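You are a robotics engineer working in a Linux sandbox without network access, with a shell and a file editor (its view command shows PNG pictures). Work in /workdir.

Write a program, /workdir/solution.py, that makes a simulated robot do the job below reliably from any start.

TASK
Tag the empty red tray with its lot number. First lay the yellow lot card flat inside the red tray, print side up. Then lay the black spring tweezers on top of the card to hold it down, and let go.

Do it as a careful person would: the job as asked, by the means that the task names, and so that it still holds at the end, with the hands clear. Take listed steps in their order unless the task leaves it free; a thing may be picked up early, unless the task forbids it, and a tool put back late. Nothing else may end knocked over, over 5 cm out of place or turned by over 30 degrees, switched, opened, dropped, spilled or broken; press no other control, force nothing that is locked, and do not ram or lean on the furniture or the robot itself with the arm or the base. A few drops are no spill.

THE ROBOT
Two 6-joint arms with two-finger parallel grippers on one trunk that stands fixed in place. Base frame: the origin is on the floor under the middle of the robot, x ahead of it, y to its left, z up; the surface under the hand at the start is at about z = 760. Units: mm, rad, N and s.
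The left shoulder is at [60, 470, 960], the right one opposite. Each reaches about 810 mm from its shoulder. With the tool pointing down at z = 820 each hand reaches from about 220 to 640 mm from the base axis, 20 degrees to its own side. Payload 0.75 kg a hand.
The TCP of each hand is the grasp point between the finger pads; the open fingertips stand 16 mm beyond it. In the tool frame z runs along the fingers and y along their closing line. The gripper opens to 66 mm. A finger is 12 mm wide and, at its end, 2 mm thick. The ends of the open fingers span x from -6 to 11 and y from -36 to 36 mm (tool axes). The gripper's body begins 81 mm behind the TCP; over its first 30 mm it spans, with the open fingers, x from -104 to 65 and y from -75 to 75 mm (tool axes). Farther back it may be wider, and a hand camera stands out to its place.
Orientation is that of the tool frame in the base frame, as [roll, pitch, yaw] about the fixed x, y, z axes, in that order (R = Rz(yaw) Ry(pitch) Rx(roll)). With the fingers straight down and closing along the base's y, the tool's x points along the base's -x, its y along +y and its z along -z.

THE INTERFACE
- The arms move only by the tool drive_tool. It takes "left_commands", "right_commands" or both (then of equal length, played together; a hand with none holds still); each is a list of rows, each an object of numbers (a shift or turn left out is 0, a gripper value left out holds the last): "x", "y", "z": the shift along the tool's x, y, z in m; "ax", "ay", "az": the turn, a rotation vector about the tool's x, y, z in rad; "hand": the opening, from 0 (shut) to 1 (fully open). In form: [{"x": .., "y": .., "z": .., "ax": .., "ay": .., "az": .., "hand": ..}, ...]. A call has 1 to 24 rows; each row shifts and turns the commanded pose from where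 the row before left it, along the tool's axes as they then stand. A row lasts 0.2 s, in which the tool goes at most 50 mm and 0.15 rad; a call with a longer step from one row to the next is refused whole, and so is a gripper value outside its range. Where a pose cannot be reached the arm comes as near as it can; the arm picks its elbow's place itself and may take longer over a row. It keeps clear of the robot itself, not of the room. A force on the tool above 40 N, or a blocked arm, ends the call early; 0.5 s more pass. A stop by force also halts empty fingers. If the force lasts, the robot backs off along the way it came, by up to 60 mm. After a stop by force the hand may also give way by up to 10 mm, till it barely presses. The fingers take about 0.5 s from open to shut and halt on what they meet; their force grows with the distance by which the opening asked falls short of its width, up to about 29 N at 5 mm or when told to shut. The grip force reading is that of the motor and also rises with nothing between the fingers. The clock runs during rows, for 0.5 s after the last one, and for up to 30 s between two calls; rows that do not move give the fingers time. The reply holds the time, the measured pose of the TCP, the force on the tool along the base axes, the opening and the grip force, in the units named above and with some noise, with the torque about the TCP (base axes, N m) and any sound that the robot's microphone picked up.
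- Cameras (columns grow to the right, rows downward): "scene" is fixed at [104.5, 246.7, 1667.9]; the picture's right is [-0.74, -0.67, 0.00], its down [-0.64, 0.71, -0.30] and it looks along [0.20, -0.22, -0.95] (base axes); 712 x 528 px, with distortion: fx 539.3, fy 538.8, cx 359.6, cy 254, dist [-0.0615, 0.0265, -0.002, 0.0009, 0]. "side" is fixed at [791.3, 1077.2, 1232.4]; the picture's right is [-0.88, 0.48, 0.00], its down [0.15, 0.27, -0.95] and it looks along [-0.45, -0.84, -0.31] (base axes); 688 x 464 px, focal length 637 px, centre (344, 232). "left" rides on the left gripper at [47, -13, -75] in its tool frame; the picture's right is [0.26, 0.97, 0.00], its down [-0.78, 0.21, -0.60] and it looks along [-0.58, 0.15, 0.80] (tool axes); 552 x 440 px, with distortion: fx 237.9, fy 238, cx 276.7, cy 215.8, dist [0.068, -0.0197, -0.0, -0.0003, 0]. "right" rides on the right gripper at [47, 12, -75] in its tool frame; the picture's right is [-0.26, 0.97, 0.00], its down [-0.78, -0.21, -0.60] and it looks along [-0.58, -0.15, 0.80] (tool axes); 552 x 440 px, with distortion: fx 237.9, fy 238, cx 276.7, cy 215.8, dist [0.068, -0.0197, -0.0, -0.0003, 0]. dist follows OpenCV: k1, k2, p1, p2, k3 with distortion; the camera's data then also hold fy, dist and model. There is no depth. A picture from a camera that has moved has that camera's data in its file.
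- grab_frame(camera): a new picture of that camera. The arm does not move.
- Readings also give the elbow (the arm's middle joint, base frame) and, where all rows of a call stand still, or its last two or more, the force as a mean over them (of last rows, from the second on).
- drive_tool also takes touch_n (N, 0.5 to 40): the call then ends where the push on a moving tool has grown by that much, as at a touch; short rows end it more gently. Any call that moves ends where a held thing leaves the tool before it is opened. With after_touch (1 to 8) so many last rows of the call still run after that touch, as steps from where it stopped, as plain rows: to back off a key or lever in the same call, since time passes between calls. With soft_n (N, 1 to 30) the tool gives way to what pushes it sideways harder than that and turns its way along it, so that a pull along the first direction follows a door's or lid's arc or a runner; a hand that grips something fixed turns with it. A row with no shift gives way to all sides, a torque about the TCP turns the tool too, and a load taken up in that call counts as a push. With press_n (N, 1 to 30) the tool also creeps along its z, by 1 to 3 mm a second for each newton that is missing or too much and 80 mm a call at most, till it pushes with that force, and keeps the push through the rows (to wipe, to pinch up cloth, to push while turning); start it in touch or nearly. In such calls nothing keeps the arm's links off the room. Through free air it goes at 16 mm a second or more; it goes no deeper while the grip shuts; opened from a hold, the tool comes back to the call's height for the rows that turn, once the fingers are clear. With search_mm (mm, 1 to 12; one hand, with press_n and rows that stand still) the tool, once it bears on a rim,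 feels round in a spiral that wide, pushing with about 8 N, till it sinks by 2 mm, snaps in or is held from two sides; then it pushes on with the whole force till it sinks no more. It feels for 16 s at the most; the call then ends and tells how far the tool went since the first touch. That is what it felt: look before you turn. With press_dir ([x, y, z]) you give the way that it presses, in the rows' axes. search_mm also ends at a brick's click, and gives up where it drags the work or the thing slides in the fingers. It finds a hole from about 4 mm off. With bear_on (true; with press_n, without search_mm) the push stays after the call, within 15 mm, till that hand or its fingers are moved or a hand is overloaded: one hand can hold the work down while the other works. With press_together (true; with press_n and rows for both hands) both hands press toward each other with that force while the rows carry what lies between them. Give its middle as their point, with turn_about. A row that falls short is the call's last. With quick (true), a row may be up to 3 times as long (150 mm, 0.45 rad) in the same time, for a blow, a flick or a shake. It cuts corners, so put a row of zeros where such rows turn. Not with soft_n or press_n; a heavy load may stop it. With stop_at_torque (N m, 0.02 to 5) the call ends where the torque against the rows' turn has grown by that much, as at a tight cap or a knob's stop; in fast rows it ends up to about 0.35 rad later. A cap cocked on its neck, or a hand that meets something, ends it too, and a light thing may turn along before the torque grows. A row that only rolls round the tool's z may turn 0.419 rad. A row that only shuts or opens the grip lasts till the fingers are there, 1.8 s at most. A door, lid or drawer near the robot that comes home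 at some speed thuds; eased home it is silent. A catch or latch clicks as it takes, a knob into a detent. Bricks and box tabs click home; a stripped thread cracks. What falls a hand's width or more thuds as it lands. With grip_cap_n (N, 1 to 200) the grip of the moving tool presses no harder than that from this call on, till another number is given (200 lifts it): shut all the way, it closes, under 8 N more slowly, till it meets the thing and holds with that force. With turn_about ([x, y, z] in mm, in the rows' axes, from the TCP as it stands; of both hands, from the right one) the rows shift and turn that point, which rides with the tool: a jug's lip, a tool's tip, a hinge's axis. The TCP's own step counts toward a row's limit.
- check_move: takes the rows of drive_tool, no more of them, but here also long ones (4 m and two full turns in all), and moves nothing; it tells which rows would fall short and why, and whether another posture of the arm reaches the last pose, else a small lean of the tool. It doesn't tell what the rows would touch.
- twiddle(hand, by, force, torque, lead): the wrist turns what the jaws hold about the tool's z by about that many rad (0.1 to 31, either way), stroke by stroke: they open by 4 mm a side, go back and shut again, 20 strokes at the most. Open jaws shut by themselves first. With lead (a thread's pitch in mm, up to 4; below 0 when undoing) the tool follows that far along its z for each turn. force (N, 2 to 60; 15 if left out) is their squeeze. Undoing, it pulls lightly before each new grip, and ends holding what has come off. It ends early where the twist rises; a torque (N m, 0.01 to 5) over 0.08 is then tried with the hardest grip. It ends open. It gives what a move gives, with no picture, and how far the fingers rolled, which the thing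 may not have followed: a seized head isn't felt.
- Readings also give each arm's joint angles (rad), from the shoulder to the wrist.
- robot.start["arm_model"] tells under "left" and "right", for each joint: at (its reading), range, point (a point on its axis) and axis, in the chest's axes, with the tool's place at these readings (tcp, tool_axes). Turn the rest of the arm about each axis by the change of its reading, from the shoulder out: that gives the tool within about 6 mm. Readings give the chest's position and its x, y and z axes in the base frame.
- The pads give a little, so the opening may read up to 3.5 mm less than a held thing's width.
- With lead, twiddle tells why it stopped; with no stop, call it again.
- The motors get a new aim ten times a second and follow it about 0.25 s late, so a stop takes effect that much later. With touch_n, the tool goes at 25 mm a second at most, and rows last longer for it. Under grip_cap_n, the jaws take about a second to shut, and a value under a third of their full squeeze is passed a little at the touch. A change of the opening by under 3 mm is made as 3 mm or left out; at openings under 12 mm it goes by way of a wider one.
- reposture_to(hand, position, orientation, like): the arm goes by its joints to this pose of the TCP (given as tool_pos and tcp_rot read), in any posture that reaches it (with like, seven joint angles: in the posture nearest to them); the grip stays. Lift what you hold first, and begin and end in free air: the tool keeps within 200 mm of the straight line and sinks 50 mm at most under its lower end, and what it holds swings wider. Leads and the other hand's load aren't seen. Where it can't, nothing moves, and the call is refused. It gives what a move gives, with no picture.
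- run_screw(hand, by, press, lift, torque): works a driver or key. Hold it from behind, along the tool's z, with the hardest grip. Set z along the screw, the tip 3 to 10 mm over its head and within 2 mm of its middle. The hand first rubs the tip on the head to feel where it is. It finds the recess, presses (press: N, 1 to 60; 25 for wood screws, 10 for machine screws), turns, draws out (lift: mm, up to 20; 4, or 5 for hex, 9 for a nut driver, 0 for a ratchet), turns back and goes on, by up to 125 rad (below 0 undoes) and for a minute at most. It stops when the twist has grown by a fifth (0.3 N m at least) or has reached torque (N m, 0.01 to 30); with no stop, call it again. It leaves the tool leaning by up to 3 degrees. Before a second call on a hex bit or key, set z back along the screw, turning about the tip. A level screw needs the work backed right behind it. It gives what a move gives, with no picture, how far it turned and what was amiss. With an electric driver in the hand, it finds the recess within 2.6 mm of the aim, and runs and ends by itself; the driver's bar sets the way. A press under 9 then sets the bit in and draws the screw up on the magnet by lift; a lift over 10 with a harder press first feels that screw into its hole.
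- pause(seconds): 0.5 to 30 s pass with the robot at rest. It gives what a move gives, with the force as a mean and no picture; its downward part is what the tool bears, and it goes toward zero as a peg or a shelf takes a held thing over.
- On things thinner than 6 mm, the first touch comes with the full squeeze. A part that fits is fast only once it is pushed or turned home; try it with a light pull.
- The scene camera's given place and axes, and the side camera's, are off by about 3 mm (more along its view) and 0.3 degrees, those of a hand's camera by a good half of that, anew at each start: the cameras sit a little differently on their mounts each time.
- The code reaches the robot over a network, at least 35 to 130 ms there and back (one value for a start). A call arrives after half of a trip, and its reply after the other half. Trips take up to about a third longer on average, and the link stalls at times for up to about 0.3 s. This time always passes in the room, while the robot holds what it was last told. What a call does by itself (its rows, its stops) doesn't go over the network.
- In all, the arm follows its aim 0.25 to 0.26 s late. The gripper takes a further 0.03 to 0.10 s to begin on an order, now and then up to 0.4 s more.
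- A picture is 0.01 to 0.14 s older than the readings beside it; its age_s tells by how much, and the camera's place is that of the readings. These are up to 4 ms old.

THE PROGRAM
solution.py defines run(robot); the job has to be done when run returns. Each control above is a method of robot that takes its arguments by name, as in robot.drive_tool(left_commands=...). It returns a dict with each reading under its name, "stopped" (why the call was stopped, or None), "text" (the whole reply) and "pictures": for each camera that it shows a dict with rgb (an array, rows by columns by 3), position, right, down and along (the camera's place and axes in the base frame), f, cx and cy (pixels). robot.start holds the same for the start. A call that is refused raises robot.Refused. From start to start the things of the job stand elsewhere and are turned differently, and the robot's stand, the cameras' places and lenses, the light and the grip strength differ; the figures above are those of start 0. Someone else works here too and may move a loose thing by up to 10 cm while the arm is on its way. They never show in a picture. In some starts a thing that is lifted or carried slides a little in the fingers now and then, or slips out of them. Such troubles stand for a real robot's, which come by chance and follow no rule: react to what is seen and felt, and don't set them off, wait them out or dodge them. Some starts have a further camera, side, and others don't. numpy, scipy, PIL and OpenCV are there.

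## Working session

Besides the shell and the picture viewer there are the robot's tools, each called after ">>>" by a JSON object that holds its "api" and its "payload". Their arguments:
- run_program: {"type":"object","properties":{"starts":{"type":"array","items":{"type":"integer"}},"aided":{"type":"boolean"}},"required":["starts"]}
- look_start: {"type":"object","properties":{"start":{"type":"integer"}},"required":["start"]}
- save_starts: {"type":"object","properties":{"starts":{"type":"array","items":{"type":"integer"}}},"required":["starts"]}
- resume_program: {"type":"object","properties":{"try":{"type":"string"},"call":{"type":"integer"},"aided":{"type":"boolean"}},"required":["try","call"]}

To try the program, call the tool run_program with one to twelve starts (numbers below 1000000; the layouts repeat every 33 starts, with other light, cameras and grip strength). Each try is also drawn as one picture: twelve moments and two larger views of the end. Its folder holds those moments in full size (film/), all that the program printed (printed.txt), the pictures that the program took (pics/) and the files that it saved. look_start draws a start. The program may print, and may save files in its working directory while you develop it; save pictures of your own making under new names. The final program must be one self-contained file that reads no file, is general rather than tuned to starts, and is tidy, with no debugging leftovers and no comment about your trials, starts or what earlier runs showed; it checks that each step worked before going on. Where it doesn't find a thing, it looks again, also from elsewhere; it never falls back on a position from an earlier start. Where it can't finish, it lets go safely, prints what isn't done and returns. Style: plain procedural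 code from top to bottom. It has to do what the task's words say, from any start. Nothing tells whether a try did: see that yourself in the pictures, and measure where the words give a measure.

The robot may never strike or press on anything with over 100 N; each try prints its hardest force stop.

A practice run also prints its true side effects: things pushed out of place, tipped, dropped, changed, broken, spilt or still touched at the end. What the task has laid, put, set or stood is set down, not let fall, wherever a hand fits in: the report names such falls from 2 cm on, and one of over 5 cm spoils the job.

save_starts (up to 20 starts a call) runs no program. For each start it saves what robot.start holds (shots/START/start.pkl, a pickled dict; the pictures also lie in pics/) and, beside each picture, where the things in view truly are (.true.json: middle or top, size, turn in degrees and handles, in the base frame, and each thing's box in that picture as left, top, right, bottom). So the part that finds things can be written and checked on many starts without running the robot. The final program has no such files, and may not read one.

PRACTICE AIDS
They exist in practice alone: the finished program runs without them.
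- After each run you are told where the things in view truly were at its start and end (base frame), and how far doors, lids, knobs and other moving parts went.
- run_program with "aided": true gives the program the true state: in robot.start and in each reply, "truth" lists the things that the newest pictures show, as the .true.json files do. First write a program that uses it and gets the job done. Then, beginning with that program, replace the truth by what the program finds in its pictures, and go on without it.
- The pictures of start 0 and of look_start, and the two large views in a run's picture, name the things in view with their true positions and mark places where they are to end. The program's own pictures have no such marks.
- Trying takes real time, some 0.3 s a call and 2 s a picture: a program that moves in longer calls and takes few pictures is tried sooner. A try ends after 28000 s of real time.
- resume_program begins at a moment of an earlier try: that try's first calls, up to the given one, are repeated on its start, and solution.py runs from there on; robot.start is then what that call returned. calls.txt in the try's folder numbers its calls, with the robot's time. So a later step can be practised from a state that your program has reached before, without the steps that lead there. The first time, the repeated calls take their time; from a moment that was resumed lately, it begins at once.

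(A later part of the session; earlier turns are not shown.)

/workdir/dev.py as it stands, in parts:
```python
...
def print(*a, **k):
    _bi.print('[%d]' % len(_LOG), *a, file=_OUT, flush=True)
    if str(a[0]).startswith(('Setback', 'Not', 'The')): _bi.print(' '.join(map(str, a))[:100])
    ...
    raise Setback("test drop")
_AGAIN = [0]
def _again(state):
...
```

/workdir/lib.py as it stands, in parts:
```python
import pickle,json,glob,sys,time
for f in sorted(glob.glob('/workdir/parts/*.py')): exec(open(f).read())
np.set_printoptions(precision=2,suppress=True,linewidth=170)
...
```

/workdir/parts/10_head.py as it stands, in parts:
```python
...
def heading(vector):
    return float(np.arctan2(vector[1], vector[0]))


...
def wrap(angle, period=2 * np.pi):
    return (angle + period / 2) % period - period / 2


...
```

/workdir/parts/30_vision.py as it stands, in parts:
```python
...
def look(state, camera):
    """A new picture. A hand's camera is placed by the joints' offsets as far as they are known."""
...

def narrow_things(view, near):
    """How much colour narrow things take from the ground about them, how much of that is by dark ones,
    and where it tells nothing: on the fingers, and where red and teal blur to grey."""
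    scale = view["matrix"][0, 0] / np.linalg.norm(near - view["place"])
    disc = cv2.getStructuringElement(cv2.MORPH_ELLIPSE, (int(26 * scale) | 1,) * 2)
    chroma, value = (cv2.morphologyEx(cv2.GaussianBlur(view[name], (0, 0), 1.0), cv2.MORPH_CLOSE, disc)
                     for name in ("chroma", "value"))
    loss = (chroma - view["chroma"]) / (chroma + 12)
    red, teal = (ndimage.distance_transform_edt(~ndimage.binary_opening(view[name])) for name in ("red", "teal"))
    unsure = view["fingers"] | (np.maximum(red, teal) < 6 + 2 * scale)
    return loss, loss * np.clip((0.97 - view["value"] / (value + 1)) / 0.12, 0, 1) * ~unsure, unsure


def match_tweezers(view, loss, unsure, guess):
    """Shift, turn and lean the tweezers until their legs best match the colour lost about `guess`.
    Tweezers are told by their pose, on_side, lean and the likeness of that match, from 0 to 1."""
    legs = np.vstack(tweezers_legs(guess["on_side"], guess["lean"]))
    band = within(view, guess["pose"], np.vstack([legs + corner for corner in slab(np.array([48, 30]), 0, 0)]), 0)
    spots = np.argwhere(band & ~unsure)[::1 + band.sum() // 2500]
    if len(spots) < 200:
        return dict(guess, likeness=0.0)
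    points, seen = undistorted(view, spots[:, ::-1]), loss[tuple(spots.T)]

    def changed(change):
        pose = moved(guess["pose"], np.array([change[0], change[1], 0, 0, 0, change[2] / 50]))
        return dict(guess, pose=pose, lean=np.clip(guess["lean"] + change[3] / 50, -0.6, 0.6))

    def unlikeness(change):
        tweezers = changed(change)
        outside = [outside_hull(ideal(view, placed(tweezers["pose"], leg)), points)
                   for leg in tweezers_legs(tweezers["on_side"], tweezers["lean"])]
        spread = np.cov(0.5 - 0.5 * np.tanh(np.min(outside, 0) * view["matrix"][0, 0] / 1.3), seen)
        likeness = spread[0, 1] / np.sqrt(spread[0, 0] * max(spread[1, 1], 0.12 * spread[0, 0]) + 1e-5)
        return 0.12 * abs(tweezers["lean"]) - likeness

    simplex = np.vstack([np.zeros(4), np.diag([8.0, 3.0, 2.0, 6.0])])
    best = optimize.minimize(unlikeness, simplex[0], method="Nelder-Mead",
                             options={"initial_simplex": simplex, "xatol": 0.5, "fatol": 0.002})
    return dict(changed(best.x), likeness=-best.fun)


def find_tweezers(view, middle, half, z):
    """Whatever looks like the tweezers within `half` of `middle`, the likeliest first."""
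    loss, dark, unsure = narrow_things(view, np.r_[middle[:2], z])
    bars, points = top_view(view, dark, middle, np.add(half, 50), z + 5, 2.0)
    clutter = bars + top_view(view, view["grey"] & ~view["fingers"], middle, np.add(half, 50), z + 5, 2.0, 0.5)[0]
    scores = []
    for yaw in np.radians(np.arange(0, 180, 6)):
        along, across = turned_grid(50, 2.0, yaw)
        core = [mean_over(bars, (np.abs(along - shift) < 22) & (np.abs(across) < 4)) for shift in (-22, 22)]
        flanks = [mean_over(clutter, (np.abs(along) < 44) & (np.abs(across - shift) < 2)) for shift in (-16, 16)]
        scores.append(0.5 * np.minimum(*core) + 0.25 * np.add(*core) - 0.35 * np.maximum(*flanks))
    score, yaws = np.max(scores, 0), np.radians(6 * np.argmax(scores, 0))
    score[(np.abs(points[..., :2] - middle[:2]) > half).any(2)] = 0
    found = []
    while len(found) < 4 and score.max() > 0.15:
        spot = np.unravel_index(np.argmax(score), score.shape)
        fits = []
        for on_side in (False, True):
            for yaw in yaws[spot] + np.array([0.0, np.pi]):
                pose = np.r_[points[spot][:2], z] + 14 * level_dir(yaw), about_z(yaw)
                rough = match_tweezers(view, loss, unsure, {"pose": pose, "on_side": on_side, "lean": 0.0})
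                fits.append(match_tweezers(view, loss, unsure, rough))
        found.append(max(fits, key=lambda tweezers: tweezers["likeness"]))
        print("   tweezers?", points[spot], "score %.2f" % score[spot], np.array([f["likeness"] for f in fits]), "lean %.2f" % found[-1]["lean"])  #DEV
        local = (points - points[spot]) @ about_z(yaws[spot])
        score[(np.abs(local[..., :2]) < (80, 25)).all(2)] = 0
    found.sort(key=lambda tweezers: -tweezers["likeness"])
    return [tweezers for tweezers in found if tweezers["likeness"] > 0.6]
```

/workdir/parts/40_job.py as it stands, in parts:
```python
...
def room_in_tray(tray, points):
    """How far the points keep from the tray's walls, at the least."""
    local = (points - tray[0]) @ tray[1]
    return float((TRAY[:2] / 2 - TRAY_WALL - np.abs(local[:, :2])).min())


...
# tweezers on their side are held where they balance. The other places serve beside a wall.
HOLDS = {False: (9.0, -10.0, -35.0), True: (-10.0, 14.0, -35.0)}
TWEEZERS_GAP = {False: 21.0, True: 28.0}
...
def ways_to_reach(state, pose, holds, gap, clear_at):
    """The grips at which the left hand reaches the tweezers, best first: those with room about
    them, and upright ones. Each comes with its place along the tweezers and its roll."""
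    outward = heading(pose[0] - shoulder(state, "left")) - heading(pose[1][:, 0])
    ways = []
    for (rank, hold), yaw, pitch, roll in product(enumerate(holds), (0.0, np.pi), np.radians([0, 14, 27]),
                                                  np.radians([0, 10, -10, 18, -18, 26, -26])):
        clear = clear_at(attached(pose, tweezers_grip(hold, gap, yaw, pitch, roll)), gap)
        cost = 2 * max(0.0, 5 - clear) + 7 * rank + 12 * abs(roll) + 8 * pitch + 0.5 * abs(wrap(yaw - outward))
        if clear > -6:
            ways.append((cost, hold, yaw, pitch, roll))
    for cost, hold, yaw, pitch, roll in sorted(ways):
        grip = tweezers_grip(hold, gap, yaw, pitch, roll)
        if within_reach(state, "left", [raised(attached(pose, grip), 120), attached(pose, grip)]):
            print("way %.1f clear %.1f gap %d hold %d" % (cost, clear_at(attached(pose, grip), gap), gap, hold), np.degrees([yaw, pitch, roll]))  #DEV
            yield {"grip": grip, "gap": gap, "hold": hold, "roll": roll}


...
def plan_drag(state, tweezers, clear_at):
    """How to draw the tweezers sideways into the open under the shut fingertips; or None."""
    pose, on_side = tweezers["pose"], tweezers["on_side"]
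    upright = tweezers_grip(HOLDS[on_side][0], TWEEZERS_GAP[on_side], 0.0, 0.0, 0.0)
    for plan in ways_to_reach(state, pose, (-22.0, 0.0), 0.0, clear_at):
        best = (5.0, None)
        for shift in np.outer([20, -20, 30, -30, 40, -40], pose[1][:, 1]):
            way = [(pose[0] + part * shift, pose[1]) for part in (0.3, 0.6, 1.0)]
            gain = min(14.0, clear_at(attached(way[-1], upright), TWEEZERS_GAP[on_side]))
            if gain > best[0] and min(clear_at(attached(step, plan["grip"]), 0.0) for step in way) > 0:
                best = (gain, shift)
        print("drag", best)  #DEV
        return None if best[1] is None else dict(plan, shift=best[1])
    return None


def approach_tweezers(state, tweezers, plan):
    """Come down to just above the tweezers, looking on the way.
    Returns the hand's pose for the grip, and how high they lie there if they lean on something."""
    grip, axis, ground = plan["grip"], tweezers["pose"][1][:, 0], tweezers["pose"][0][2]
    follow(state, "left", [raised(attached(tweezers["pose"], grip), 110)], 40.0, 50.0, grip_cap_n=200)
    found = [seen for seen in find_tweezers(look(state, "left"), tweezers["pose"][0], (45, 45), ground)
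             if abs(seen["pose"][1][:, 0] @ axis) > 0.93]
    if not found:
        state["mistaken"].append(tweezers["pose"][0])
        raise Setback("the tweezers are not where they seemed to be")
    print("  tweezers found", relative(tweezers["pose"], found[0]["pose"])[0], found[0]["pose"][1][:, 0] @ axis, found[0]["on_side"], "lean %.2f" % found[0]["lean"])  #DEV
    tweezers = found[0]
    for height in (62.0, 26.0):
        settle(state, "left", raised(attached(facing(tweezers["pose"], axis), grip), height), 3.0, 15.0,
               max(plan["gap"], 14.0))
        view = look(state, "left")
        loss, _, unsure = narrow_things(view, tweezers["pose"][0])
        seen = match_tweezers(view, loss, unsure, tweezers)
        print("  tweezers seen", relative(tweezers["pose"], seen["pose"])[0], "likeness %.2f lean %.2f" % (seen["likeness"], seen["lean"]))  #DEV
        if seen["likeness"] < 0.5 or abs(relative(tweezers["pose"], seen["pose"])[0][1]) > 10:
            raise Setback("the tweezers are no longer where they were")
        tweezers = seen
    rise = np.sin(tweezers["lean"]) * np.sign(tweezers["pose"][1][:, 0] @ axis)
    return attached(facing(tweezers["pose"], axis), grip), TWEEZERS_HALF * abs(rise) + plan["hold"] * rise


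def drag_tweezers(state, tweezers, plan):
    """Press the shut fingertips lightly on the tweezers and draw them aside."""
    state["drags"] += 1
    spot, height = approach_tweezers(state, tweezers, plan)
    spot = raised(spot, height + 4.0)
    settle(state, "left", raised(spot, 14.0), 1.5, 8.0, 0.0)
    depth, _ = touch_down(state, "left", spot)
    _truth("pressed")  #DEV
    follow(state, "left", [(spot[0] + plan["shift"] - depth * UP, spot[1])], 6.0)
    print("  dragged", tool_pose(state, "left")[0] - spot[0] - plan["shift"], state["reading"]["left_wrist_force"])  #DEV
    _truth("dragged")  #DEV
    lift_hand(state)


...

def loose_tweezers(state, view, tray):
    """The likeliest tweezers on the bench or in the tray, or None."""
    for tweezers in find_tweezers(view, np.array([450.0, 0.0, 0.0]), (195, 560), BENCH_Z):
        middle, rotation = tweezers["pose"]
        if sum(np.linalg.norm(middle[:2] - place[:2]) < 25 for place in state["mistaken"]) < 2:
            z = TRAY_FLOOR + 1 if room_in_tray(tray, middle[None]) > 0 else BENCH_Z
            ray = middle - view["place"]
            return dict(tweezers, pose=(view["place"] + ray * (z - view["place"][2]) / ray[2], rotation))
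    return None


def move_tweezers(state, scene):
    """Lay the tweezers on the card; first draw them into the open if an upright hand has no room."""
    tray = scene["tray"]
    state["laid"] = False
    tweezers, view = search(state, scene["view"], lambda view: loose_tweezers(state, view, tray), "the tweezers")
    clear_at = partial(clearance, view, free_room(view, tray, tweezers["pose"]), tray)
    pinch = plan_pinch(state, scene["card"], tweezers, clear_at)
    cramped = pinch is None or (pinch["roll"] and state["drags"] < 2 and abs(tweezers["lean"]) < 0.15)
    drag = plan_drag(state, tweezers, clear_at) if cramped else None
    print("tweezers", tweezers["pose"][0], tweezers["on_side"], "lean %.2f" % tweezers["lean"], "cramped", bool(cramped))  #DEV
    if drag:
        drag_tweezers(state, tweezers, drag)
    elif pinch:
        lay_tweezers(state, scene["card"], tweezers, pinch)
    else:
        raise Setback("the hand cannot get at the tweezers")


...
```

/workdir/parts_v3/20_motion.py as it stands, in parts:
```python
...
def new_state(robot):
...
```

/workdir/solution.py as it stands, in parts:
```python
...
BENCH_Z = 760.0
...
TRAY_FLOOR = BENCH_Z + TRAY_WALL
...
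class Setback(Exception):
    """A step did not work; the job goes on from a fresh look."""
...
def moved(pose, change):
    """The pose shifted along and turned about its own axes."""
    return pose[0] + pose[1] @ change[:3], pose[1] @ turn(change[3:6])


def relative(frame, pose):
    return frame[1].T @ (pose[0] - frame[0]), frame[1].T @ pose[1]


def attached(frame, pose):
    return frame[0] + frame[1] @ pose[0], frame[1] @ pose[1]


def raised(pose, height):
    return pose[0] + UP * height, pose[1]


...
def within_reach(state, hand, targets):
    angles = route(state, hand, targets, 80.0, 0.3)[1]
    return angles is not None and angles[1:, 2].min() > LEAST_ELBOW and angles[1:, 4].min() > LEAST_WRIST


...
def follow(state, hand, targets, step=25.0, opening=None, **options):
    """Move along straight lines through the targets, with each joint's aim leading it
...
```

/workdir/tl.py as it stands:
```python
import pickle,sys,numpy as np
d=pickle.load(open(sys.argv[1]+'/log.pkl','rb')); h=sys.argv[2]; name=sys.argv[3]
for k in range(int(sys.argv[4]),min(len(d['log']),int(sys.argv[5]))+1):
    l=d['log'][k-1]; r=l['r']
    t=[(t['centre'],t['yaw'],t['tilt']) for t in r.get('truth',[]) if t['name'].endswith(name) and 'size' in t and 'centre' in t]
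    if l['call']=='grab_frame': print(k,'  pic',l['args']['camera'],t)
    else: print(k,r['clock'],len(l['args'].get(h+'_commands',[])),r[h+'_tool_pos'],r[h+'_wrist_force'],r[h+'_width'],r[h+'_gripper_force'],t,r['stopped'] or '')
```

View /workdir/v/a.png

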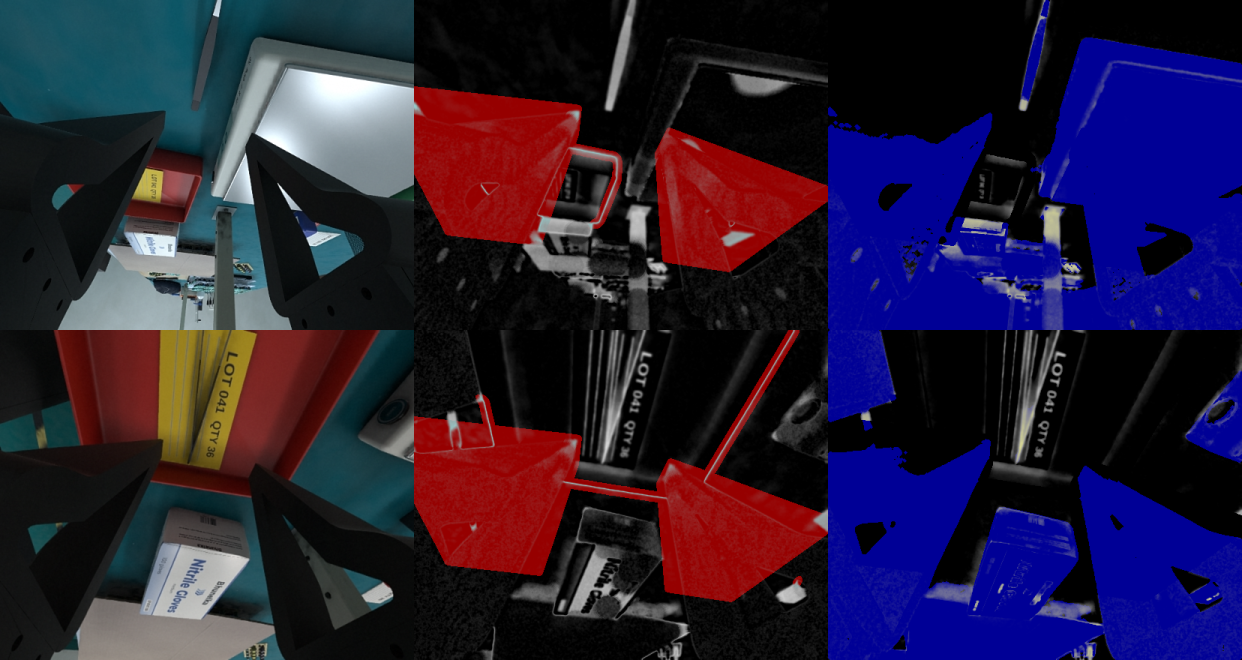

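```bash
cd /workdir && export OMP_NUM_THREADS=1 OPENBLAS_NUM_THREADS=1; nproc; cat t11.py; cat > mkset.py <<'E'
# collect pictures with the tweezers at rest, for finder tests
from lib import *
import sys
S=[]
for b in range(12,int(sys.argv[1])+1):
  for d in sorted(glob.glob(f'runs/{b:03d}_start*')):
    try: D=pickle.load(open(d+'/log.pkl','rb'))
    except Exception: continue
    last=None;seen=set();tr=None
    for k,l in enumerate(D['log'],1):
        r=l['r']
        for t in r.get('truth',[]):
            if t['name']=='tweezers' and 'centre' in t: last=t
        if l['call']!='grab_frame' or last is None: continue
        T={t['name']:t for t in r.get('truth',[]) if 'centre' in t}
        cam=l['args']['camera']; p=np.array(l['last']['left_tool_pos']); c=np.array(last['centre'])
        card=[t for n,t in T.items() if 'route' in n]
        if cam=='scene':
            if p[1]<550 or not card or card[0]['centre'][2]>775 or 'tweezers' not in T: continue
            key=('s',)+tuple(np.round(c/6))
        elif cam=='left':
            if np.linalg.norm(p[:2]-c[:2])>45 or l['last']['left_width']<13 or p[2]-c[2]<100: continue
            key=('l',)+tuple(np.round(c/6))
        else: continue
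        if key in seen: continue
        seen.add(key)
        S.append(dict(name=f'{d[5:]}:{k}',cam=cam,start={x:D['start'][x] for x in D['start'] if x not in('pictures','truth')},last=l['last'],reply={'pictures':{cam:r['pictures'][cam]}},t=last))
pickle.dump(S,open('set.pkl','wb')); print(len(S),sum(s['cam']=='left' for s in S))
E
python3 mkset.py 18
```

```text
1
from lib import *
import builtins, multiprocessing as mp
def one(d):
    out=[]; last=None
    import lib
    lines=[]; lib.print=lambda *a,**k: lines.append(a)
    for k,cam,get,T,st,rgb in frames(d):
        t=T.get('tweezers')
        if cam!='scene' or t is None or st['reading']['left_tool_pos'][1]<550: continue
        key=tuple(t['centre'])
        if key==last: continue
        last=key; v=get(); t0=time.time(); lines.clear()
        f=[(x['likeness'],x['pose'],x['on_side'],x['lean']) for x in find_tweezers(v,np.array([450.,0,0]),(215,560),t['foot_top_z'][0] if t['foot_top_z'][0]<768 else 765)]
        c=np.array(t['centre'][:2]); good=[i for i,x in enumerate(f) if np.linalg.norm(x[1][0][:2]-c)<25]
        s='%s %3d tilt %2d z %d '%(d[5:].ljust(12),k,t['tilt'],t['centre'][2])
        if good:
            x=f[good[0]]; s+='rank %d like %.2f side %d err %s'%(good[0],x[0],x[2],err(x[1],t,2*np.pi))+' lean %.2f'%x[3]
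        else: s+='MISSED '+str([l for l in lines if np.linalg.norm(l[1][:2]-c)<40])
        s+=' false '+' '.join('%.2f(%d,%d)'%(x[0],*x[1][0][:2]) for i,x in enumerate(f) if i not in good)+' %.1fs'%(time.time()-t0)
        s+=str([l[3] for l in lines if np.linalg.norm(l[1][:2]-c)<40]).replace('array','')
        if not good or good[0] or f[good[0]][0]<0.9 or abs(f[good[0]][3])>0.03 or (len(f)>1 and f[1][0]>0.8 and k>3)or abs(wrap(heading(f[0][1][1][:,0])-np.radians(t['yaw'])))>0.05: out.append(s)
    return out
if __name__=='__main__':
    ds=[d for b in sys.argv[1:] for d in sorted(glob.glob('runs/%03d_start*'%int(b)))]
    cv2.setNumThreads(1)
    with mp.Pool(2) as p:
        for o in p.imap(one,ds):
            for s in o: builtins.print(s)
182 75
```

```bash
cd /workdir && export OMP_NUM_THREADS=1 OPENBLAS_NUM_THREADS=1; cat > t14.py <<'E'
import sys,pickle,builtins,glob,time
src=''.join(open(f).read() for f in sorted(glob.glob('parts/*.py')))
for a,b in zip(sys.argv[3::2],sys.argv[4::2]):
    assert a in src,a; src=src.replace(a,b)
exec(src)
lines=[]
def print(*a,**k): lines.append(a)
class R:
    def grab_frame(s,camera): return s.reply
S=[s for s in pickle.load(open('set.pkl','rb')) if s['cam']==sys.argv[1]]
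res={}
for s in S:
    r=R(); r.start=s['start']; r.reply=s['reply']; st=new_state(r); st['reading']=s['last']
    v=look(st,s['cam']); t=s['t']; c=np.array(t['centre']); z=min(t['foot_top_z'][0],765); lines.clear()
    f=find_tweezers(v,np.array([450.,0,0]),(195,560),z) if s['cam']=='scene' else find_tweezers(v,c,(45,45),z)
    ok=lambda x:np.linalg.norm(x['pose'][0][:2]-c[:2])<28 and abs(wrap(heading(x['pose'][1][:,0])-np.radians(t['yaw']),np.pi))<0.25
    good=[x for x in f if ok(x)]; bad=[x['likeness'] for x in f if not ok(x)]
    sc=[float(l[2][6:]) for l in lines if np.linalg.norm(l[1][:2]-c[:2])<45]
    g=good[0] if good else None
    res[s['name']]=(t['tilt'],t['centre'][2],max(sc,default=0),g['likeness'] if g else 0,max(bad,default=0),g['on_side'] if g else None,
       abs(wrap(heading(g['pose'][1][:,0])-np.radians(t['yaw'])))>1 if g else None,g['lean'] if g else 0)
pickle.dump(res,open(f'res_{sys.argv[1]}_{sys.argv[2]}.pkl','wb'))
for n,x in res.items():
    if x[2]<0.25 or x[3]<0.75 or x[4]>x[3]-0.08 or x[6] or x[5]!=(60<x[0]<120): builtins.print(n,'tilt %d z %d score %.2f like %.2f false %.2f side %s flipped %s lean %.2f'%x)
builtins.print('n',len(res),'median score %.2f like %.2f'%(np.median([x[2] for x in res.values()]),np.median([x[3] for x in res.values()])))
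E
time python3 t14.py left base; time python3 t14.py left half "loss * np.clip((0.97 - view[\"value\"] / (value + 1)) / 0.12, 0, 1)" "loss * np.clip((1.0 - view[\"value\"] / (value + 1)) / 0.15, 0.55, 1)"
```

```text
014_start15:42 tilt 0 z 761 score 0.00 like 0.98 false 0.00 side False flipped False lean -0.00
017_start39:47 tilt 92 z 788 score 0.15 like 0.82 false 0.00 side True flipped False lean -0.31
017_start39:64 tilt 92 z 788 score 0.00 like 0.00 false 0.00 side None flipped None lean 0.00
017_start39:96 tilt 90 z 765 score 0.45 like 0.80 false 0.00 side False flipped False lean -0.00
017_start51:50 tilt 90 z 771 score 0.44 like 0.72 false 0.00 side True flipped False lean 0.00
017_start51:67 tilt 89 z 771 score 0.44 like 0.74 false 0.00 side True flipped False lean -0.00
018_start11:72 tilt 90 z 771 score 0.45 like 0.63 false 0.00 side True flipped False lean -0.00
018_start11:94 tilt 90 z 771 score 0.47 like 0.65 false 0.00 side True flipped False lean -0.00
018_start11:118 tilt 90 z 771 score 0.47 like 0.00 false 0.00 side None flipped None lean 0.00
018_start2:87 tilt 90 z 771 score 0.52 like 0.63 false 0.00 side True flipped False lean 0.00
018_start2:119 tilt 90 z 771 score 0.51 like 0.68 false 0.00 side True flipped False lean -0.00
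018_start21:48 tilt 0 z 761 score 0.00 like 0.00 false 0.00 side None flipped None lean 0.00
018_start31:83 tilt 90 z 771 score 0.47 like 0.69 false 0.00 side True flipped False lean -0.00
018_start31:135 tilt 90 z 771 score 0.51 like 0.70 false 0.00 side True flipped False lean -0.00
n 75 median score 0.64 like 0.97
017_start39:47 tilt 92 z 788 score 0.16 like 0.82 false 0.00 side True flipped False lean -0.31
017_start39:64 tilt 92 z 788 score 0.00 like 0.00 false 0.00 side None flipped None lean 0.00
017_start39:96 tilt 90 z 765 score 0.45 like 0.80 false 0.00 side False flipped False lean -0.00
017_start51:50 tilt 90 z 771 score 0.44 like 0.72 false 0.00 side True flipped False lean 0.00
017_start51:67 tilt 89 z 771 score 0.44 like 0.74 false 0.00 side True flipped False lean -0.00
018_start11:72 tilt 90 z 771 score 0.45 like 0.63 false 0.00 side True flipped False lean -0.00
018_start11:94 tilt 90 z 771 score 0.47 like 0.65 false 0.00 side True flipped False lean -0.00
018_start11:118 tilt 90 z 771 score 0.47 like 0.00 false 0.00 side None flipped None lean 0.00
018_start2:87 tilt 90 z 771 score 0.51 like 0.63 false 0.00 side True flipped False lean 0.00
018_start2:119 tilt 90 z 771 score 0.51 like 0.68 false 0.00 side True flipped False lean -0.00
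018_start31:83 tilt 90 z 771 score 0.47 like 0.69 false 0.00 side True flipped False lean -0.00
018_start31:135 tilt 90 z 771 score 0.50 like 0.70 false 0.00 side True flipped False lean -0.00
n 75 median score 0.64 like 0.97
real	1m31.976s
user	1m31.217s
sys	0m0.720s

real	1m20.255s
user	1m19.475s
sys	0m0.712s
```

```bash
cd /workdir && export OMP_NUM_THREADS=1 OPENBLAS_NUM_THREADS=1; (time python3 t14.py scene base; time python3 t14.py scene half "loss * np.clip((0.97 - view[\"value\"] / (value + 1)) / 0.12, 0, 1)" "loss * np.clip((1.0 - view[\"value\"] / (value + 1)) / 0.15, 0.55, 1)") 2>&1 | grep -v "^$\|user\|sys"
```

```text
013_start2:52 tilt 89 z 1033 score 0.00 like 0.00 false 0.00 side None flipped None lean 0.00
013_start2:56 tilt 90 z 5 score 0.00 like 0.00 false 0.72 side None flipped None lean 0.00
017_start39:45 tilt 92 z 788 score 0.19 like 0.83 false 0.66 side True flipped False lean -0.01
017_start39:61 tilt 92 z 788 score 0.17 like 0.69 false 0.65 side False flipped True lean -0.00
017_start50:56 tilt 0 z 761 score 0.00 like 0.00 false 0.00 side None flipped None lean 0.00
017_start51:82 tilt 136 z 803 score 0.29 like 0.00 false 0.81 side None flipped None lean 0.00
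018_start12:59 tilt 0 z 761 score 0.61 like 0.94 false 0.65 side False flipped True lean -0.00
018_start2:44 tilt 90 z 765 score 0.24 like 0.83 false 0.00 side True flipped False lean -0.00
018_start31:81 tilt 90 z 771 score 0.33 like 0.72 false 0.00 side False flipped False lean -0.00
018_start31:133 tilt 90 z 771 score 0.33 like 0.73 false 0.00 side False flipped True lean -0.00
n 107 median score 0.65 like 0.96
real	4m11.114s
013_start2:52 tilt 89 z 1033 score 0.00 like 0.00 false 0.00 side None flipped None lean 0.00
013_start2:56 tilt 90 z 5 score 0.00 like 0.00 false 0.86 side None flipped None lean 0.00
017_start39:45 tilt 92 z 788 score 0.19 like 0.83 false 0.66 side True flipped False lean -0.01
017_start39:61 tilt 92 z 788 score 0.18 like 0.68 false 0.65 side False flipped True lean -0.00
017_start50:56 tilt 0 z 761 score 0.00 like 0.00 false 0.00 side None flipped None lean 0.00
017_start51:82 tilt 136 z 803 score 0.29 like 0.00 false 0.81 side None flipped None lean 0.00
018_start12:59 tilt 0 z 761 score 0.61 like 0.94 false 0.65 side False flipped True lean -0.00
018_start2:44 tilt 90 z 765 score 0.24 like 0.83 false 0.00 side True flipped False lean -0.00
018_start31:81 tilt 90 z 771 score 0.33 like 0.69 false 0.00 side False flipped False lean 0.00
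018_start31:133 tilt 90 z 771 score 0.33 like 0.73 false 0.00 side False flipped True lean -0.00
n 107 median score 0.65 like 0.96
real	5m23.813s
```

```bash
cd /workdir && export OMP_NUM_THREADS=1 OPENBLAS_NUM_THREADS=1; python3 tl.py runs/018_start50 left tweezers 64 72 | cut -c1-200; python3 tl.py runs/018_start12 left tweezers 93 99; grep -v "correct\|laying\|ute card\|sight\|tweezers?" runs/018_start12/trace.txt | cut -c1-130 | sed -n 12,40p
```

```text
64 103.0 4 [377.3, 159.0, 781.3] [-0.7, -0.7, 21.4] 21.8 1.3 [([373.0, 146.0, 767.0], 97.0, 0)] 
65 103.9 2 [377.4, 158.8, 781.3] [1.8, -3.3, 16.4] 21.4 0.4 [([373.0, 146.0, 767.0], 97.0, 0)] 
66 104.9 2 [377.4, 158.8, 781.3] [1.5, -3.7, 12.7] 21.3 0.9 [([373.0, 146.0, 767.0], 97.0, 0)] 
67 105.8 2 [377.4, 158.8, 781.3] [3.8, -5.2, 7.9] 21.2 0.1 [([373.0, 146.0, 767.0], 97.0, 0)] 
68 107.0 2 [375.9, 160.3, 781.4] [-1.9, 0.6, 5.4] 8.3 27.8 [([374.0, 147.0, 768.0], 96.0, 1)] 
69 109.4 11 [377.0, 158.4, 850.7] [-1.5, 2.5, -1.2] 0.0 20.9 [([385.0, 122.0, 767.0], 97.0, 0)] stopped in row 7 (left hand): the held thing left the tool; the commanded pose is now the measured one
70 110.6 2 [377.1, 158.4, 850.7] [-2.6, 2.7, -0.2] 27.9 0.0 [([385.0, 122.0, 767.0], 97.0, 0)] 
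71 115.0 19 [253.6, 601.0, 1041.1] [-6.6, -5.6, -7.6] 27.9 0.2 [([385.0, 122.0, 767.0], 97.0, 0)] 
72   pic scene [([385.0, 122.0, 767.0], 97.0, 0)]
93 169.0 4 [392.5, 129.2, 781.8] [2.1, -2.3, 14.0] 21.6 0.7 [([392.0, 116.0, 767.0], 99.0, 0)] 
94 170.0 2 [392.5, 129.0, 781.8] [-2.2, 1.9, 9.7] 21.2 0.5 [([392.0, 116.0, 767.0], 99.0, 0)] 
95 170.9 2 [392.5, 129.0, 781.9] [-1.7, 2.0, 7.4] 21.2 0.4 [([392.0, 116.0, 768.0], 99.0, 0)] 
96 171.9 2 [392.0, 129.2, 781.9] [-2.1, 2.0, 3.1] 20.9 0.0 [([392.0, 116.0, 768.0], 99.0, 0)] 
97 173.1 2 [391.8, 129.5, 781.9] [1.5, -1.4, 4.5] 7.9 23.3 [([393.0, 114.0, 767.0], 100.0, 0)] 
98 175.9 11 [392.1, 127.9, 898.6] [-1.7, 1.3, -9.9] 6.1 22.8 [([395.0, 108.0, 884.0], 101.0, 2)] 
99 177.0 3 [391.9, 124.7, 894.3] [-11.0, 14.7, -1.0] 6.1 23.5 [([394.0, 105.0, 879.0], 98.0, 1)] 
[21] card: overhang 28.0 askew 2.0 skew 0.0
[25]   unmoved? [-0.93  2.07  0.  ] 1.0
[31]   at card: edge [1.62 7.54 1.44]
[35]   held [ 1.65  1.47 62.43] [ 0.38  0.43 -1.16] share 1.00
[35] lay -80 [387.76 144.84 760.  ] share 1.00
[44] survey tray [388.05 146.22 760.  ] 10 card [394.49 124.   757.49] room 7.6 share 1.00
[44] way 2.8 clear 11.3 gap 21 hold 9 [180.   0.  10.]
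[44] way 0.7 clear 8.1 gap 0 hold -22 [180.   0.   0.]
[44] drag (14.0, array([-19.73,   3.3 ,   0.  ]))
[44] tweezers [497.52 342.07 760.  ] False lean 0.00 cramped True
[46]   tweezers found [3.97 6.36 0.  ] 0.9999834507996006 False lean -0.00
[48]   tweezers seen [ 2.54 -1.11  0.  ] likeness 0.98 lean -0.00
[50]   tweezers seen [ 4.94 -1.08  0.  ] likeness 0.97 lean 0.00
[54]   touch 2.0 [-0.12 -1.49 -0.78] 5.7 [-1.7, -1.0, 10.4]
[54]    truth pressed 54 tweezers [495.0, 338.0, 761.0] 81.0 0 [760.0, 762.0]
[55]   dragged [ 1.43 -1.74  0.75] [16.1, -4.7, -4.4]
[55]    truth dragged 55 tweezers [481.0, 340.0, 761.0] 80.0 2 [760.0, 763.0]
[59] survey tray [388.05 146.25 760.  ] 10 card [394.47 123.89 757.97] room 7.6 share 1.00
[59] way 0.7 clear 12.0 gap 21 hold 9 [0. 0. 0.]
[59] tweezers [481.15 326.97 760.  ] False lean -0.00 cramped False
[61]   tweezers found [-21.15  -6.59   0.  ] -0.9998913936418707 False lean -0.00
[63]   tweezers seen [-0.49 -0.92  0.  ] likeness 0.98 lean -0.00
[65]   tweezers seen [-1.13 -0.4   0.  ] likeness 0.98 lean 0.06
[67]   touch 2.0 [-2.36  0.12  0.98] 4.9 [-0.4, 1.0, 16.6]
[68]   ease [-2.36  0.12  0.98] [-2.8, 1.2, 14.3]
[69]   ease [-2.56  0.12  0.98] [-2.0, 0.8, 9.3]
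[70]   ease [-2.96 -0.18  1.29] [-1.3, 1.2, 4.8]
[71] tweezers width 9.4 [-3.25 -0.68  1.29]
[71]    truth taken 71 tweezers [479.0, 340.0, 762.0] 80.0 1 [760.0, 764.0]
```

```bash
cd /workdir && python3 - <<'E'
p='parts/30_vision.py'; s=open(p).read()
old=s[s.index('def narrow_things'):s.index('def match_tweezers')]
new=old.replace('loss * np.clip((0.97 - view["value"] / (value + 1)) / 0.12, 0, 1) * ~unsure','loss * np.clip((1 - view["value"] / (value + 1)) / 0.15, 0.55, 1) * ~unsure').replace('how much of that is by dark ones,','the same with pale ones counting less,')
s=s.replace(old,new)
s=s.replace('if tweezers["likeness"] > 0.6]','if tweezers["likeness"] > 0.5]')
open(p,'w').write(s)
p='parts/40_job.py'; s=open(p).read()
s=s.replace('HOLDS = {False: (9.0, -10.0, -35.0)','HOLDS = {False: (0.0, -15.0, -35.0)')
s=s.replace('(-22.0, 0.0), 0.0, clear_at','(-46.0,), 0.0, clear_at')
s=s.replace('np.outer([20, -20, 30, -30, 40, -40], pose[1][:, 1])','np.outer([30, -30, 45, -45], pose[1][:, 1])')
s=s.replace('clear_at(attached(way[-1], upright)','clear_at(attached(way[1], upright)')
s=s.replace('spot = raised(spot, height + 4.0)','spot = raised(spot, height + 3.0)')
old=s[s.index('def approach_tweezers'):s.index('    for height in (62.0, 26.0):')]
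new='''def lookout(grasp, back):
    """A pose so far behind the grasp from which the hand's camera sees the whole of the tweezers."""
    return moved(grasp, np.array([0.15 * back, 0.0, -back, 0.0, 0.0, 0.0]))


def spot_tweezers(state, tweezers, grip):
    """The tweezers as the hand's camera shows them from above the grip, or else from nearer or farther."""
    middle, axis = tweezers["pose"][0], tweezers["pose"][1][:, 0]
    for back in (110.0, 80.0, 150.0):
        pose = lookout(attached(tweezers["pose"], grip), back)
        if not within_reach(state, "left", [pose]):
            continue
        follow(state, "left", [pose], 40.0, 50.0, grip_cap_n=200)
        for seen in find_tweezers(look(state, "left"), middle, (45, 45), middle[2]):
            if abs(seen["pose"][1][:, 0] @ axis) > 0.93:
                print("  tweezers found", back, relative(tweezers["pose"], seen["pose"])[0], seen["pose"][1][:, 0] @ axis, seen["on_side"], "lean %.2f" % seen["lean"])  #DEV
                return seen
    state["mistaken"].append(middle)
    raise Setback("the tweezers are not where they seemed to be")


def approach_tweezers(state, tweezers, plan):
    """Come down to just above the tweezers, looking on the way.
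    Returns the hand's pose for the grip, and how high they lie there if they lean on something."""
    grip, axis = plan["grip"], tweezers["pose"][1][:, 0]
    tweezers = spot_tweezers(state, tweezers, grip)
'''
s=s.replace(old,new)
s=s.replace('[raised(attached(pose, grip), 120), attached(pose, grip)]):','[lookout(attached(pose, grip), 110), attached(pose, grip)]):')
old=s[s.index('def loose_tweezers'):s.index('def move_tweezers')]
new='''def loose_tweezers(state, view, tray):
    """The likeliest tweezers on the bench or in the tray, or None.
    A place counts for less each time that the hand has found none there."""
    def trust(tweezers):
        misses = sum(np.linalg.norm(tweezers["pose"][0][:2] - place[:2]) < 25 for place in state["mistaken"])
        return tweezers["likeness"] - 0.15 * misses

    tweezers = max(find_tweezers(view, np.array([450.0, 0.0, 0.0]), (195, 560), BENCH_Z), key=trust, default=None)
    if tweezers is None or trust(tweezers) < 0.6:
        return None
    middle, rotation = tweezers["pose"]
    z = TRAY_FLOOR + 1 if room_in_tray(tray, middle[None]) > 0 else BENCH_Z
    ray = middle - view["place"]
    return dict(tweezers, pose=(view["place"] + ray * (z - view["place"][2]) / ray[2], rotation))


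'''
s=s.replace(old,new)
open(p,'w').write(s)
E
sh build.sh; sed -i 's/^_AGAIN = \[0\]/_AGAIN = [1]/' solution.py
```

```text
(no output)
```

>>> {"api": "run_program", "payload": {"starts": [2,11,31,1,21], "aided": true}}

```text
start 2: the program ran to its end; ended at 189 s after 110 calls; force stops 0; side effects: none; picture: runs/019_start2/film.png
truly, at the start (base frame, mm): lot 041 route card middle [420.0, -133.0, 827.0], turned -90.0 degrees; red reject tray top [400.0, 60.0, 764.0], turned -90.0 degrees; tweezers middle [351.0, 190.0, 761.0], turned -1.0 degrees; box of nitrile gloves middle [420.0, -193.0, 793.0], turned -90.0 degrees; bench lamp switch middle [542.0, -80.0, 1090.0], turned to 12.0 degrees (shut -12.0, open 12.0); tweezer leg middle [348.0, 190.0, 770.0], turned to 10.6 degrees (shut 11.0, open 0.0); red reject tray middle [400.0, 60.0, 780.0], turned -90.0 degrees; tare key middle [528.0, 110.0, 786.0], slid to -0.0 (shut 0.0, open 2.0); circuit board panel middle [540.0, -435.0, 769.0], turned 180.0 degrees; bench scale middle [650.0, 190.0, 786.0], turned -90.0 degrees; reject stamp middle [720.0, -60.0, 795.0], turned -90.0 degrees; cardboard cover sheet middle [466.0, -571.0, 803.0], turned -90.0 degrees
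truly, at the end (base frame, mm): lot 041 route card middle [383.0, 36.0, 765.0], turned -89.0 degrees; red reject tray top [400.0, 60.0, 764.0], turned -90.0 degrees; tweezers middle [379.0, 47.0, 771.0], turned 94.0 degrees; plastic separator sheet middle [429.0, -601.0, 800.0], turned -90.0 degrees; cardboard cover sheet middle [466.0, -571.0, 803.0], turned -90.0 degrees; circuit board panel middle [540.0, -435.0, 769.0], turned 180.0 degrees
truly, parts that move: bench lamp switch turns from -12 (shut) to 12 (open) degrees: 12 at the start, 12 to 12 on the way, 12 at the end; tweezer leg turns from 11 (shut) to 0 (open) degrees: 10.6 at the start, -0 to 10.7 on the way, 10.7 at the end; tare key slides from 0 (shut) to 2 (open) mm: -0 at the start, -0 to -0 on the way, -0 at the end
The card lies in the tray and the tweezers lie on it.

start 11: the program ran to its end; ended at 224 s after 128 calls; force stops 0; side effects: none; picture: runs/019_start11/film.png
truly, at the start (base frame, mm): lot 041 route card middle [420.0, -83.0, 827.0], turned -90.0 degrees; red reject tray top [362.0, 130.0, 764.0], turned 7.0 degrees; tweezers middle [394.0, 268.0, 761.0], turned 1.0 degrees; box of nitrile gloves middle [420.0, -143.0, 793.0], turned -90.0 degrees; bench lamp switch middle [542.0, -30.0, 1090.0], turned to 12.0 degrees (shut -12.0, open 12.0); tweezer leg middle [391.0, 268.0, 770.0], turned to 10.6 degrees (shut 11.0, open 0.0); tare key middle [528.0, 160.0, 786.0], slid to -0.0 (shut 0.0, open 2.0); bench scale middle [650.0, 240.0, 786.0], turned -90.0 degrees; red reject tray middle [362.0, 130.0, 780.0], turned 7.0 degrees; circuit board panel middle [365.0, -385.0, 769.0], turned 179.0 degrees; circuit board panel middle [540.0,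 -385.0, 769.0], turned 180.0 degrees; pass stamp middle [720.0, 70.0, 795.0], turned -90.0 degrees; reject stamp middle [720.0, -10.0, 795.0], turned -90.0 degrees
truly, at the end (base frame, mm): lot 041 route card middle [368.0, 107.0, 765.0], turned -84.0 degrees; red reject tray top [362.0, 130.0, 764.0], turned 7.0 degrees; tweezers middle [369.0, 108.0, 767.0], turned -84.0 degrees; plastic separator sheet middle [430.0, -551.0, 800.0], turned -90.0 degrees; cardboard cover sheet middle [467.0, -521.0, 803.0], turned -90.0 degrees; plastic separator sheet middle [448.0, -555.0, 779.0], turned -90.0 degrees; circuit board panel middle [365.0, -385.0, 769.0], turned 179.0 degrees
truly, parts that move: bench lamp switch turns from -12 (shut) to 12 (open) degrees: 12 at the start, 12 to 12 on the way, 12 at the end; tweezer leg turns from 11 (shut) to 0 (open) degrees: 10.6 at the start, 3.5 to 10.7 on the way, 10.6 at the end; tare key slides from 0 (shut) to 2 (open) mm: -0 at the start, -0 to -0 on the way, -0 at the end
Setback: the card has been moved
The card lies in the tray and the tweezers lie on it.

start 31: the program ran to its end; ended at 442 s after 208 calls; force stops 0; side effects: tweezers on the floor; picture: runs/019_start31/film.png
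truly, at the start (base frame, mm): lot 041 route card middle [420.0, -133.0, 827.0], turned -90.0 degrees; red reject tray top [347.0, 93.0, 764.0], turned -75.0 degrees; tweezers middle [392.0, 239.0, 761.0], turned 0.0 degrees; bench lamp switch middle [542.0, -80.0, 1090.0], turned to 12.0 degrees (shut -12.0, open 12.0); box of nitrile gloves middle [420.0, -193.0, 793.0], turned -90.0 degrees; red reject tray middle [347.0, 93.0, 780.0], turned -75.0 degrees; tweezer leg middle [389.0, 239.0, 770.0], turned to 10.6 degrees (shut 11.0, open 0.0); tare key middle [528.0, 110.0, 786.0], slid to -0.0 (shut 0.0, open 2.0); bench scale middle [650.0, 190.0, 786.0], turned -90.0 degrees; reject stamp middle [720.0, -60.0, 795.0], turned -90.0 degrees
truly, at the end (base frame, mm): lot 041 route card middle [365.0, 68.0, 765.0], turned -72.0 degrees; red reject tray top [347.0, 93.0, 764.0], turned -75.0 degrees; tweezers middle [147.0, 665.0, 1.0], turned 46.0 degrees; plastic separator sheet middle [429.0, -601.0, 800.0], turned -90.0 degrees; cardboard cover sheet middle [466.0, -571.0, 803.0], turned -90.0 degrees; circuit board panel middle [540.0, -435.0, 769.0], turned 180.0 degrees
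truly, parts that move: bench lamp switch turns from -12 (shut) to 12 (open) degrees: 12 at the start, 12 to 12 on the way, 12 at the end; tweezer leg turns from 11 (shut) to 0 (open) degrees: 10.6 at the start, 3.6 to 10.7 on the way, 10.7 at the end; tare key slides from 0 (shut) to 2 (open) mm: -0 at the start, -0 to -0 on the way, -0 at the end
Setback: the tweezers are no longer where they were
Setback: the tweezers are no longer where they were
Setback: the tweezers are no longer where they were
Setback: the tweezers are no longer where they were
Setback: the tweezers cannot be found
Setback: the tweezers cannot be found
Setback: the tweezers cannot be found
Setback: the tweezers cannot be found
Setback: the tweezers cannot be found
Not done: the tweezers have not been laid on the card.

start 1: the program ran to its end; ended at 132 s after 76 calls; force stops 0; side effects: none; picture: runs/019_start1/film.png
truly, at the start (base frame, mm): lot 041 route card middle [420.0, -83.0, 827.0], turned -90.0 degrees; red reject tray top [353.0, 142.0, 764.0], turned 167.0 degrees; tweezers middle [469.0, 349.0, 761.0], turned 122.0 degrees; box of nitrile gloves middle [420.0, -143.0, 793.0], turned -90.0 degrees; bench lamp switch middle [542.0, -30.0, 1090.0], turned to 12.0 degrees (shut -12.0, open 12.0); tweezer leg middle [471.0, 347.0, 770.0], turned to 10.6 degrees (shut 11.0, open 0.0); tare key middle [528.0, 160.0, 786.0], slid to -0.0 (shut 0.0, open 2.0); red reject tray middle [353.0, 142.0, 780.0], turned 167.0 degrees; bench scale middle [650.0, 240.0, 786.0], turned -90.0 degrees; circuit board panel middle [365.0, -385.0, 769.0], turned 179.0 degrees; circuit board panel middle [540.0, -385.0, 769.0], turned 180.0 degrees; pass stamp middle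 [720.0, 70.0, 795.0], turned -90.0 degrees; reject stamp middle [720.0, -10.0, 795.0], turned -90.0 degrees
truly, at the end (base frame, mm): lot 041 route card middle [348.0, 124.0, 765.0], turned -103.0 degrees; red reject tray top [353.0, 142.0, 764.0], turned 167.0 degrees; tweezers middle [351.0, 127.0, 767.0], turned 77.0 degrees; plastic separator sheet middle [429.0, -551.0, 800.0], turned -90.0 degrees; cardboard cover sheet middle [466.0, -521.0, 803.0], turned -90.0 degrees; plastic separator sheet middle [448.0, -556.0, 779.0], turned -90.0 degrees; circuit board panel middle [365.0, -385.0, 769.0], turned 179.0 degrees; circuit board panel middle [540.0, -385.0, 769.0], turned 180.0 degrees
truly, parts that move: bench lamp switch turns from -12 (shut) to 12 (open) degrees: 12 at the start, 12 to 12 on the way, 12 at the end; tweezer leg turns from 11 (shut) to 0 (open) degrees: 10.6 at the start, 8.5 to 10.7 on the way, 10.6 at the end; tare key slides from 0 (shut) to 2 (open) mm: -0 at the start, -0 to -0 on the way, -0 at the end
The card lies in the tray and the tweezers lie on it.

start 21: the program ran to its end; ended at 205 s after 114 calls; force stops 0; side effects: none; picture: runs/019_start21/film.png
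truly, at the start (base frame, mm): lot 041 route card middle [420.0, -83.0, 827.0], turned -90.0 degrees; red reject tray top [398.0, 89.0, 764.0], turned -5.0 degrees; tweezers middle [493.0, 324.0, 761.0], turned 84.0 degrees; bench lamp switch middle [542.0, -30.0, 1090.0], turned to 12.0 degrees (shut -12.0, open 12.0); red reject tray middle [398.0, 89.0, 780.0], turned -5.0 degrees; tweezer leg middle [493.0, 320.0, 770.0], turned to 10.6 degrees (shut 11.0, open 0.0); tare key middle [528.0, 160.0, 786.0], slid to -0.0 (shut 0.0, open 2.0); box of nitrile gloves middle [420.0, -143.0, 793.0], turned -90.0 degrees; bench scale middle [650.0, 240.0, 786.0], turned -90.0 degrees; pass stamp middle [720.0, 70.0, 795.0], turned -90.0 degrees
truly, at the end (base frame, mm): lot 041 route card middle [406.0, 61.0, 765.0], turned -96.0 degrees; red reject tray top [398.0, 89.0, 764.0], turned -5.0 degrees; tweezers middle [408.0, 59.0, 771.0], turned 80.0 degrees; plastic separator sheet middle [430.0, -551.0, 800.0], turned -90.0 degrees; cardboard cover sheet middle [467.0, -521.0, 803.0], turned -90.0 degrees
truly, parts that move: bench lamp switch turns from -12 (shut) to 12 (open) degrees: 12 at the start, 12 to 12 on the way, 12 at the end; tweezer leg turns from 11 (shut) to 0 (open) degrees: 10.6 at the start, -0 to 10.7 on the way, 10.7 at the end; tare key slides from 0 (shut) to 2 (open) mm: -0 at the start, -0 to -0 on the way, -0 at the end
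Setback: the card has been moved
The card lies in the tray and the tweezers lie on it.
```

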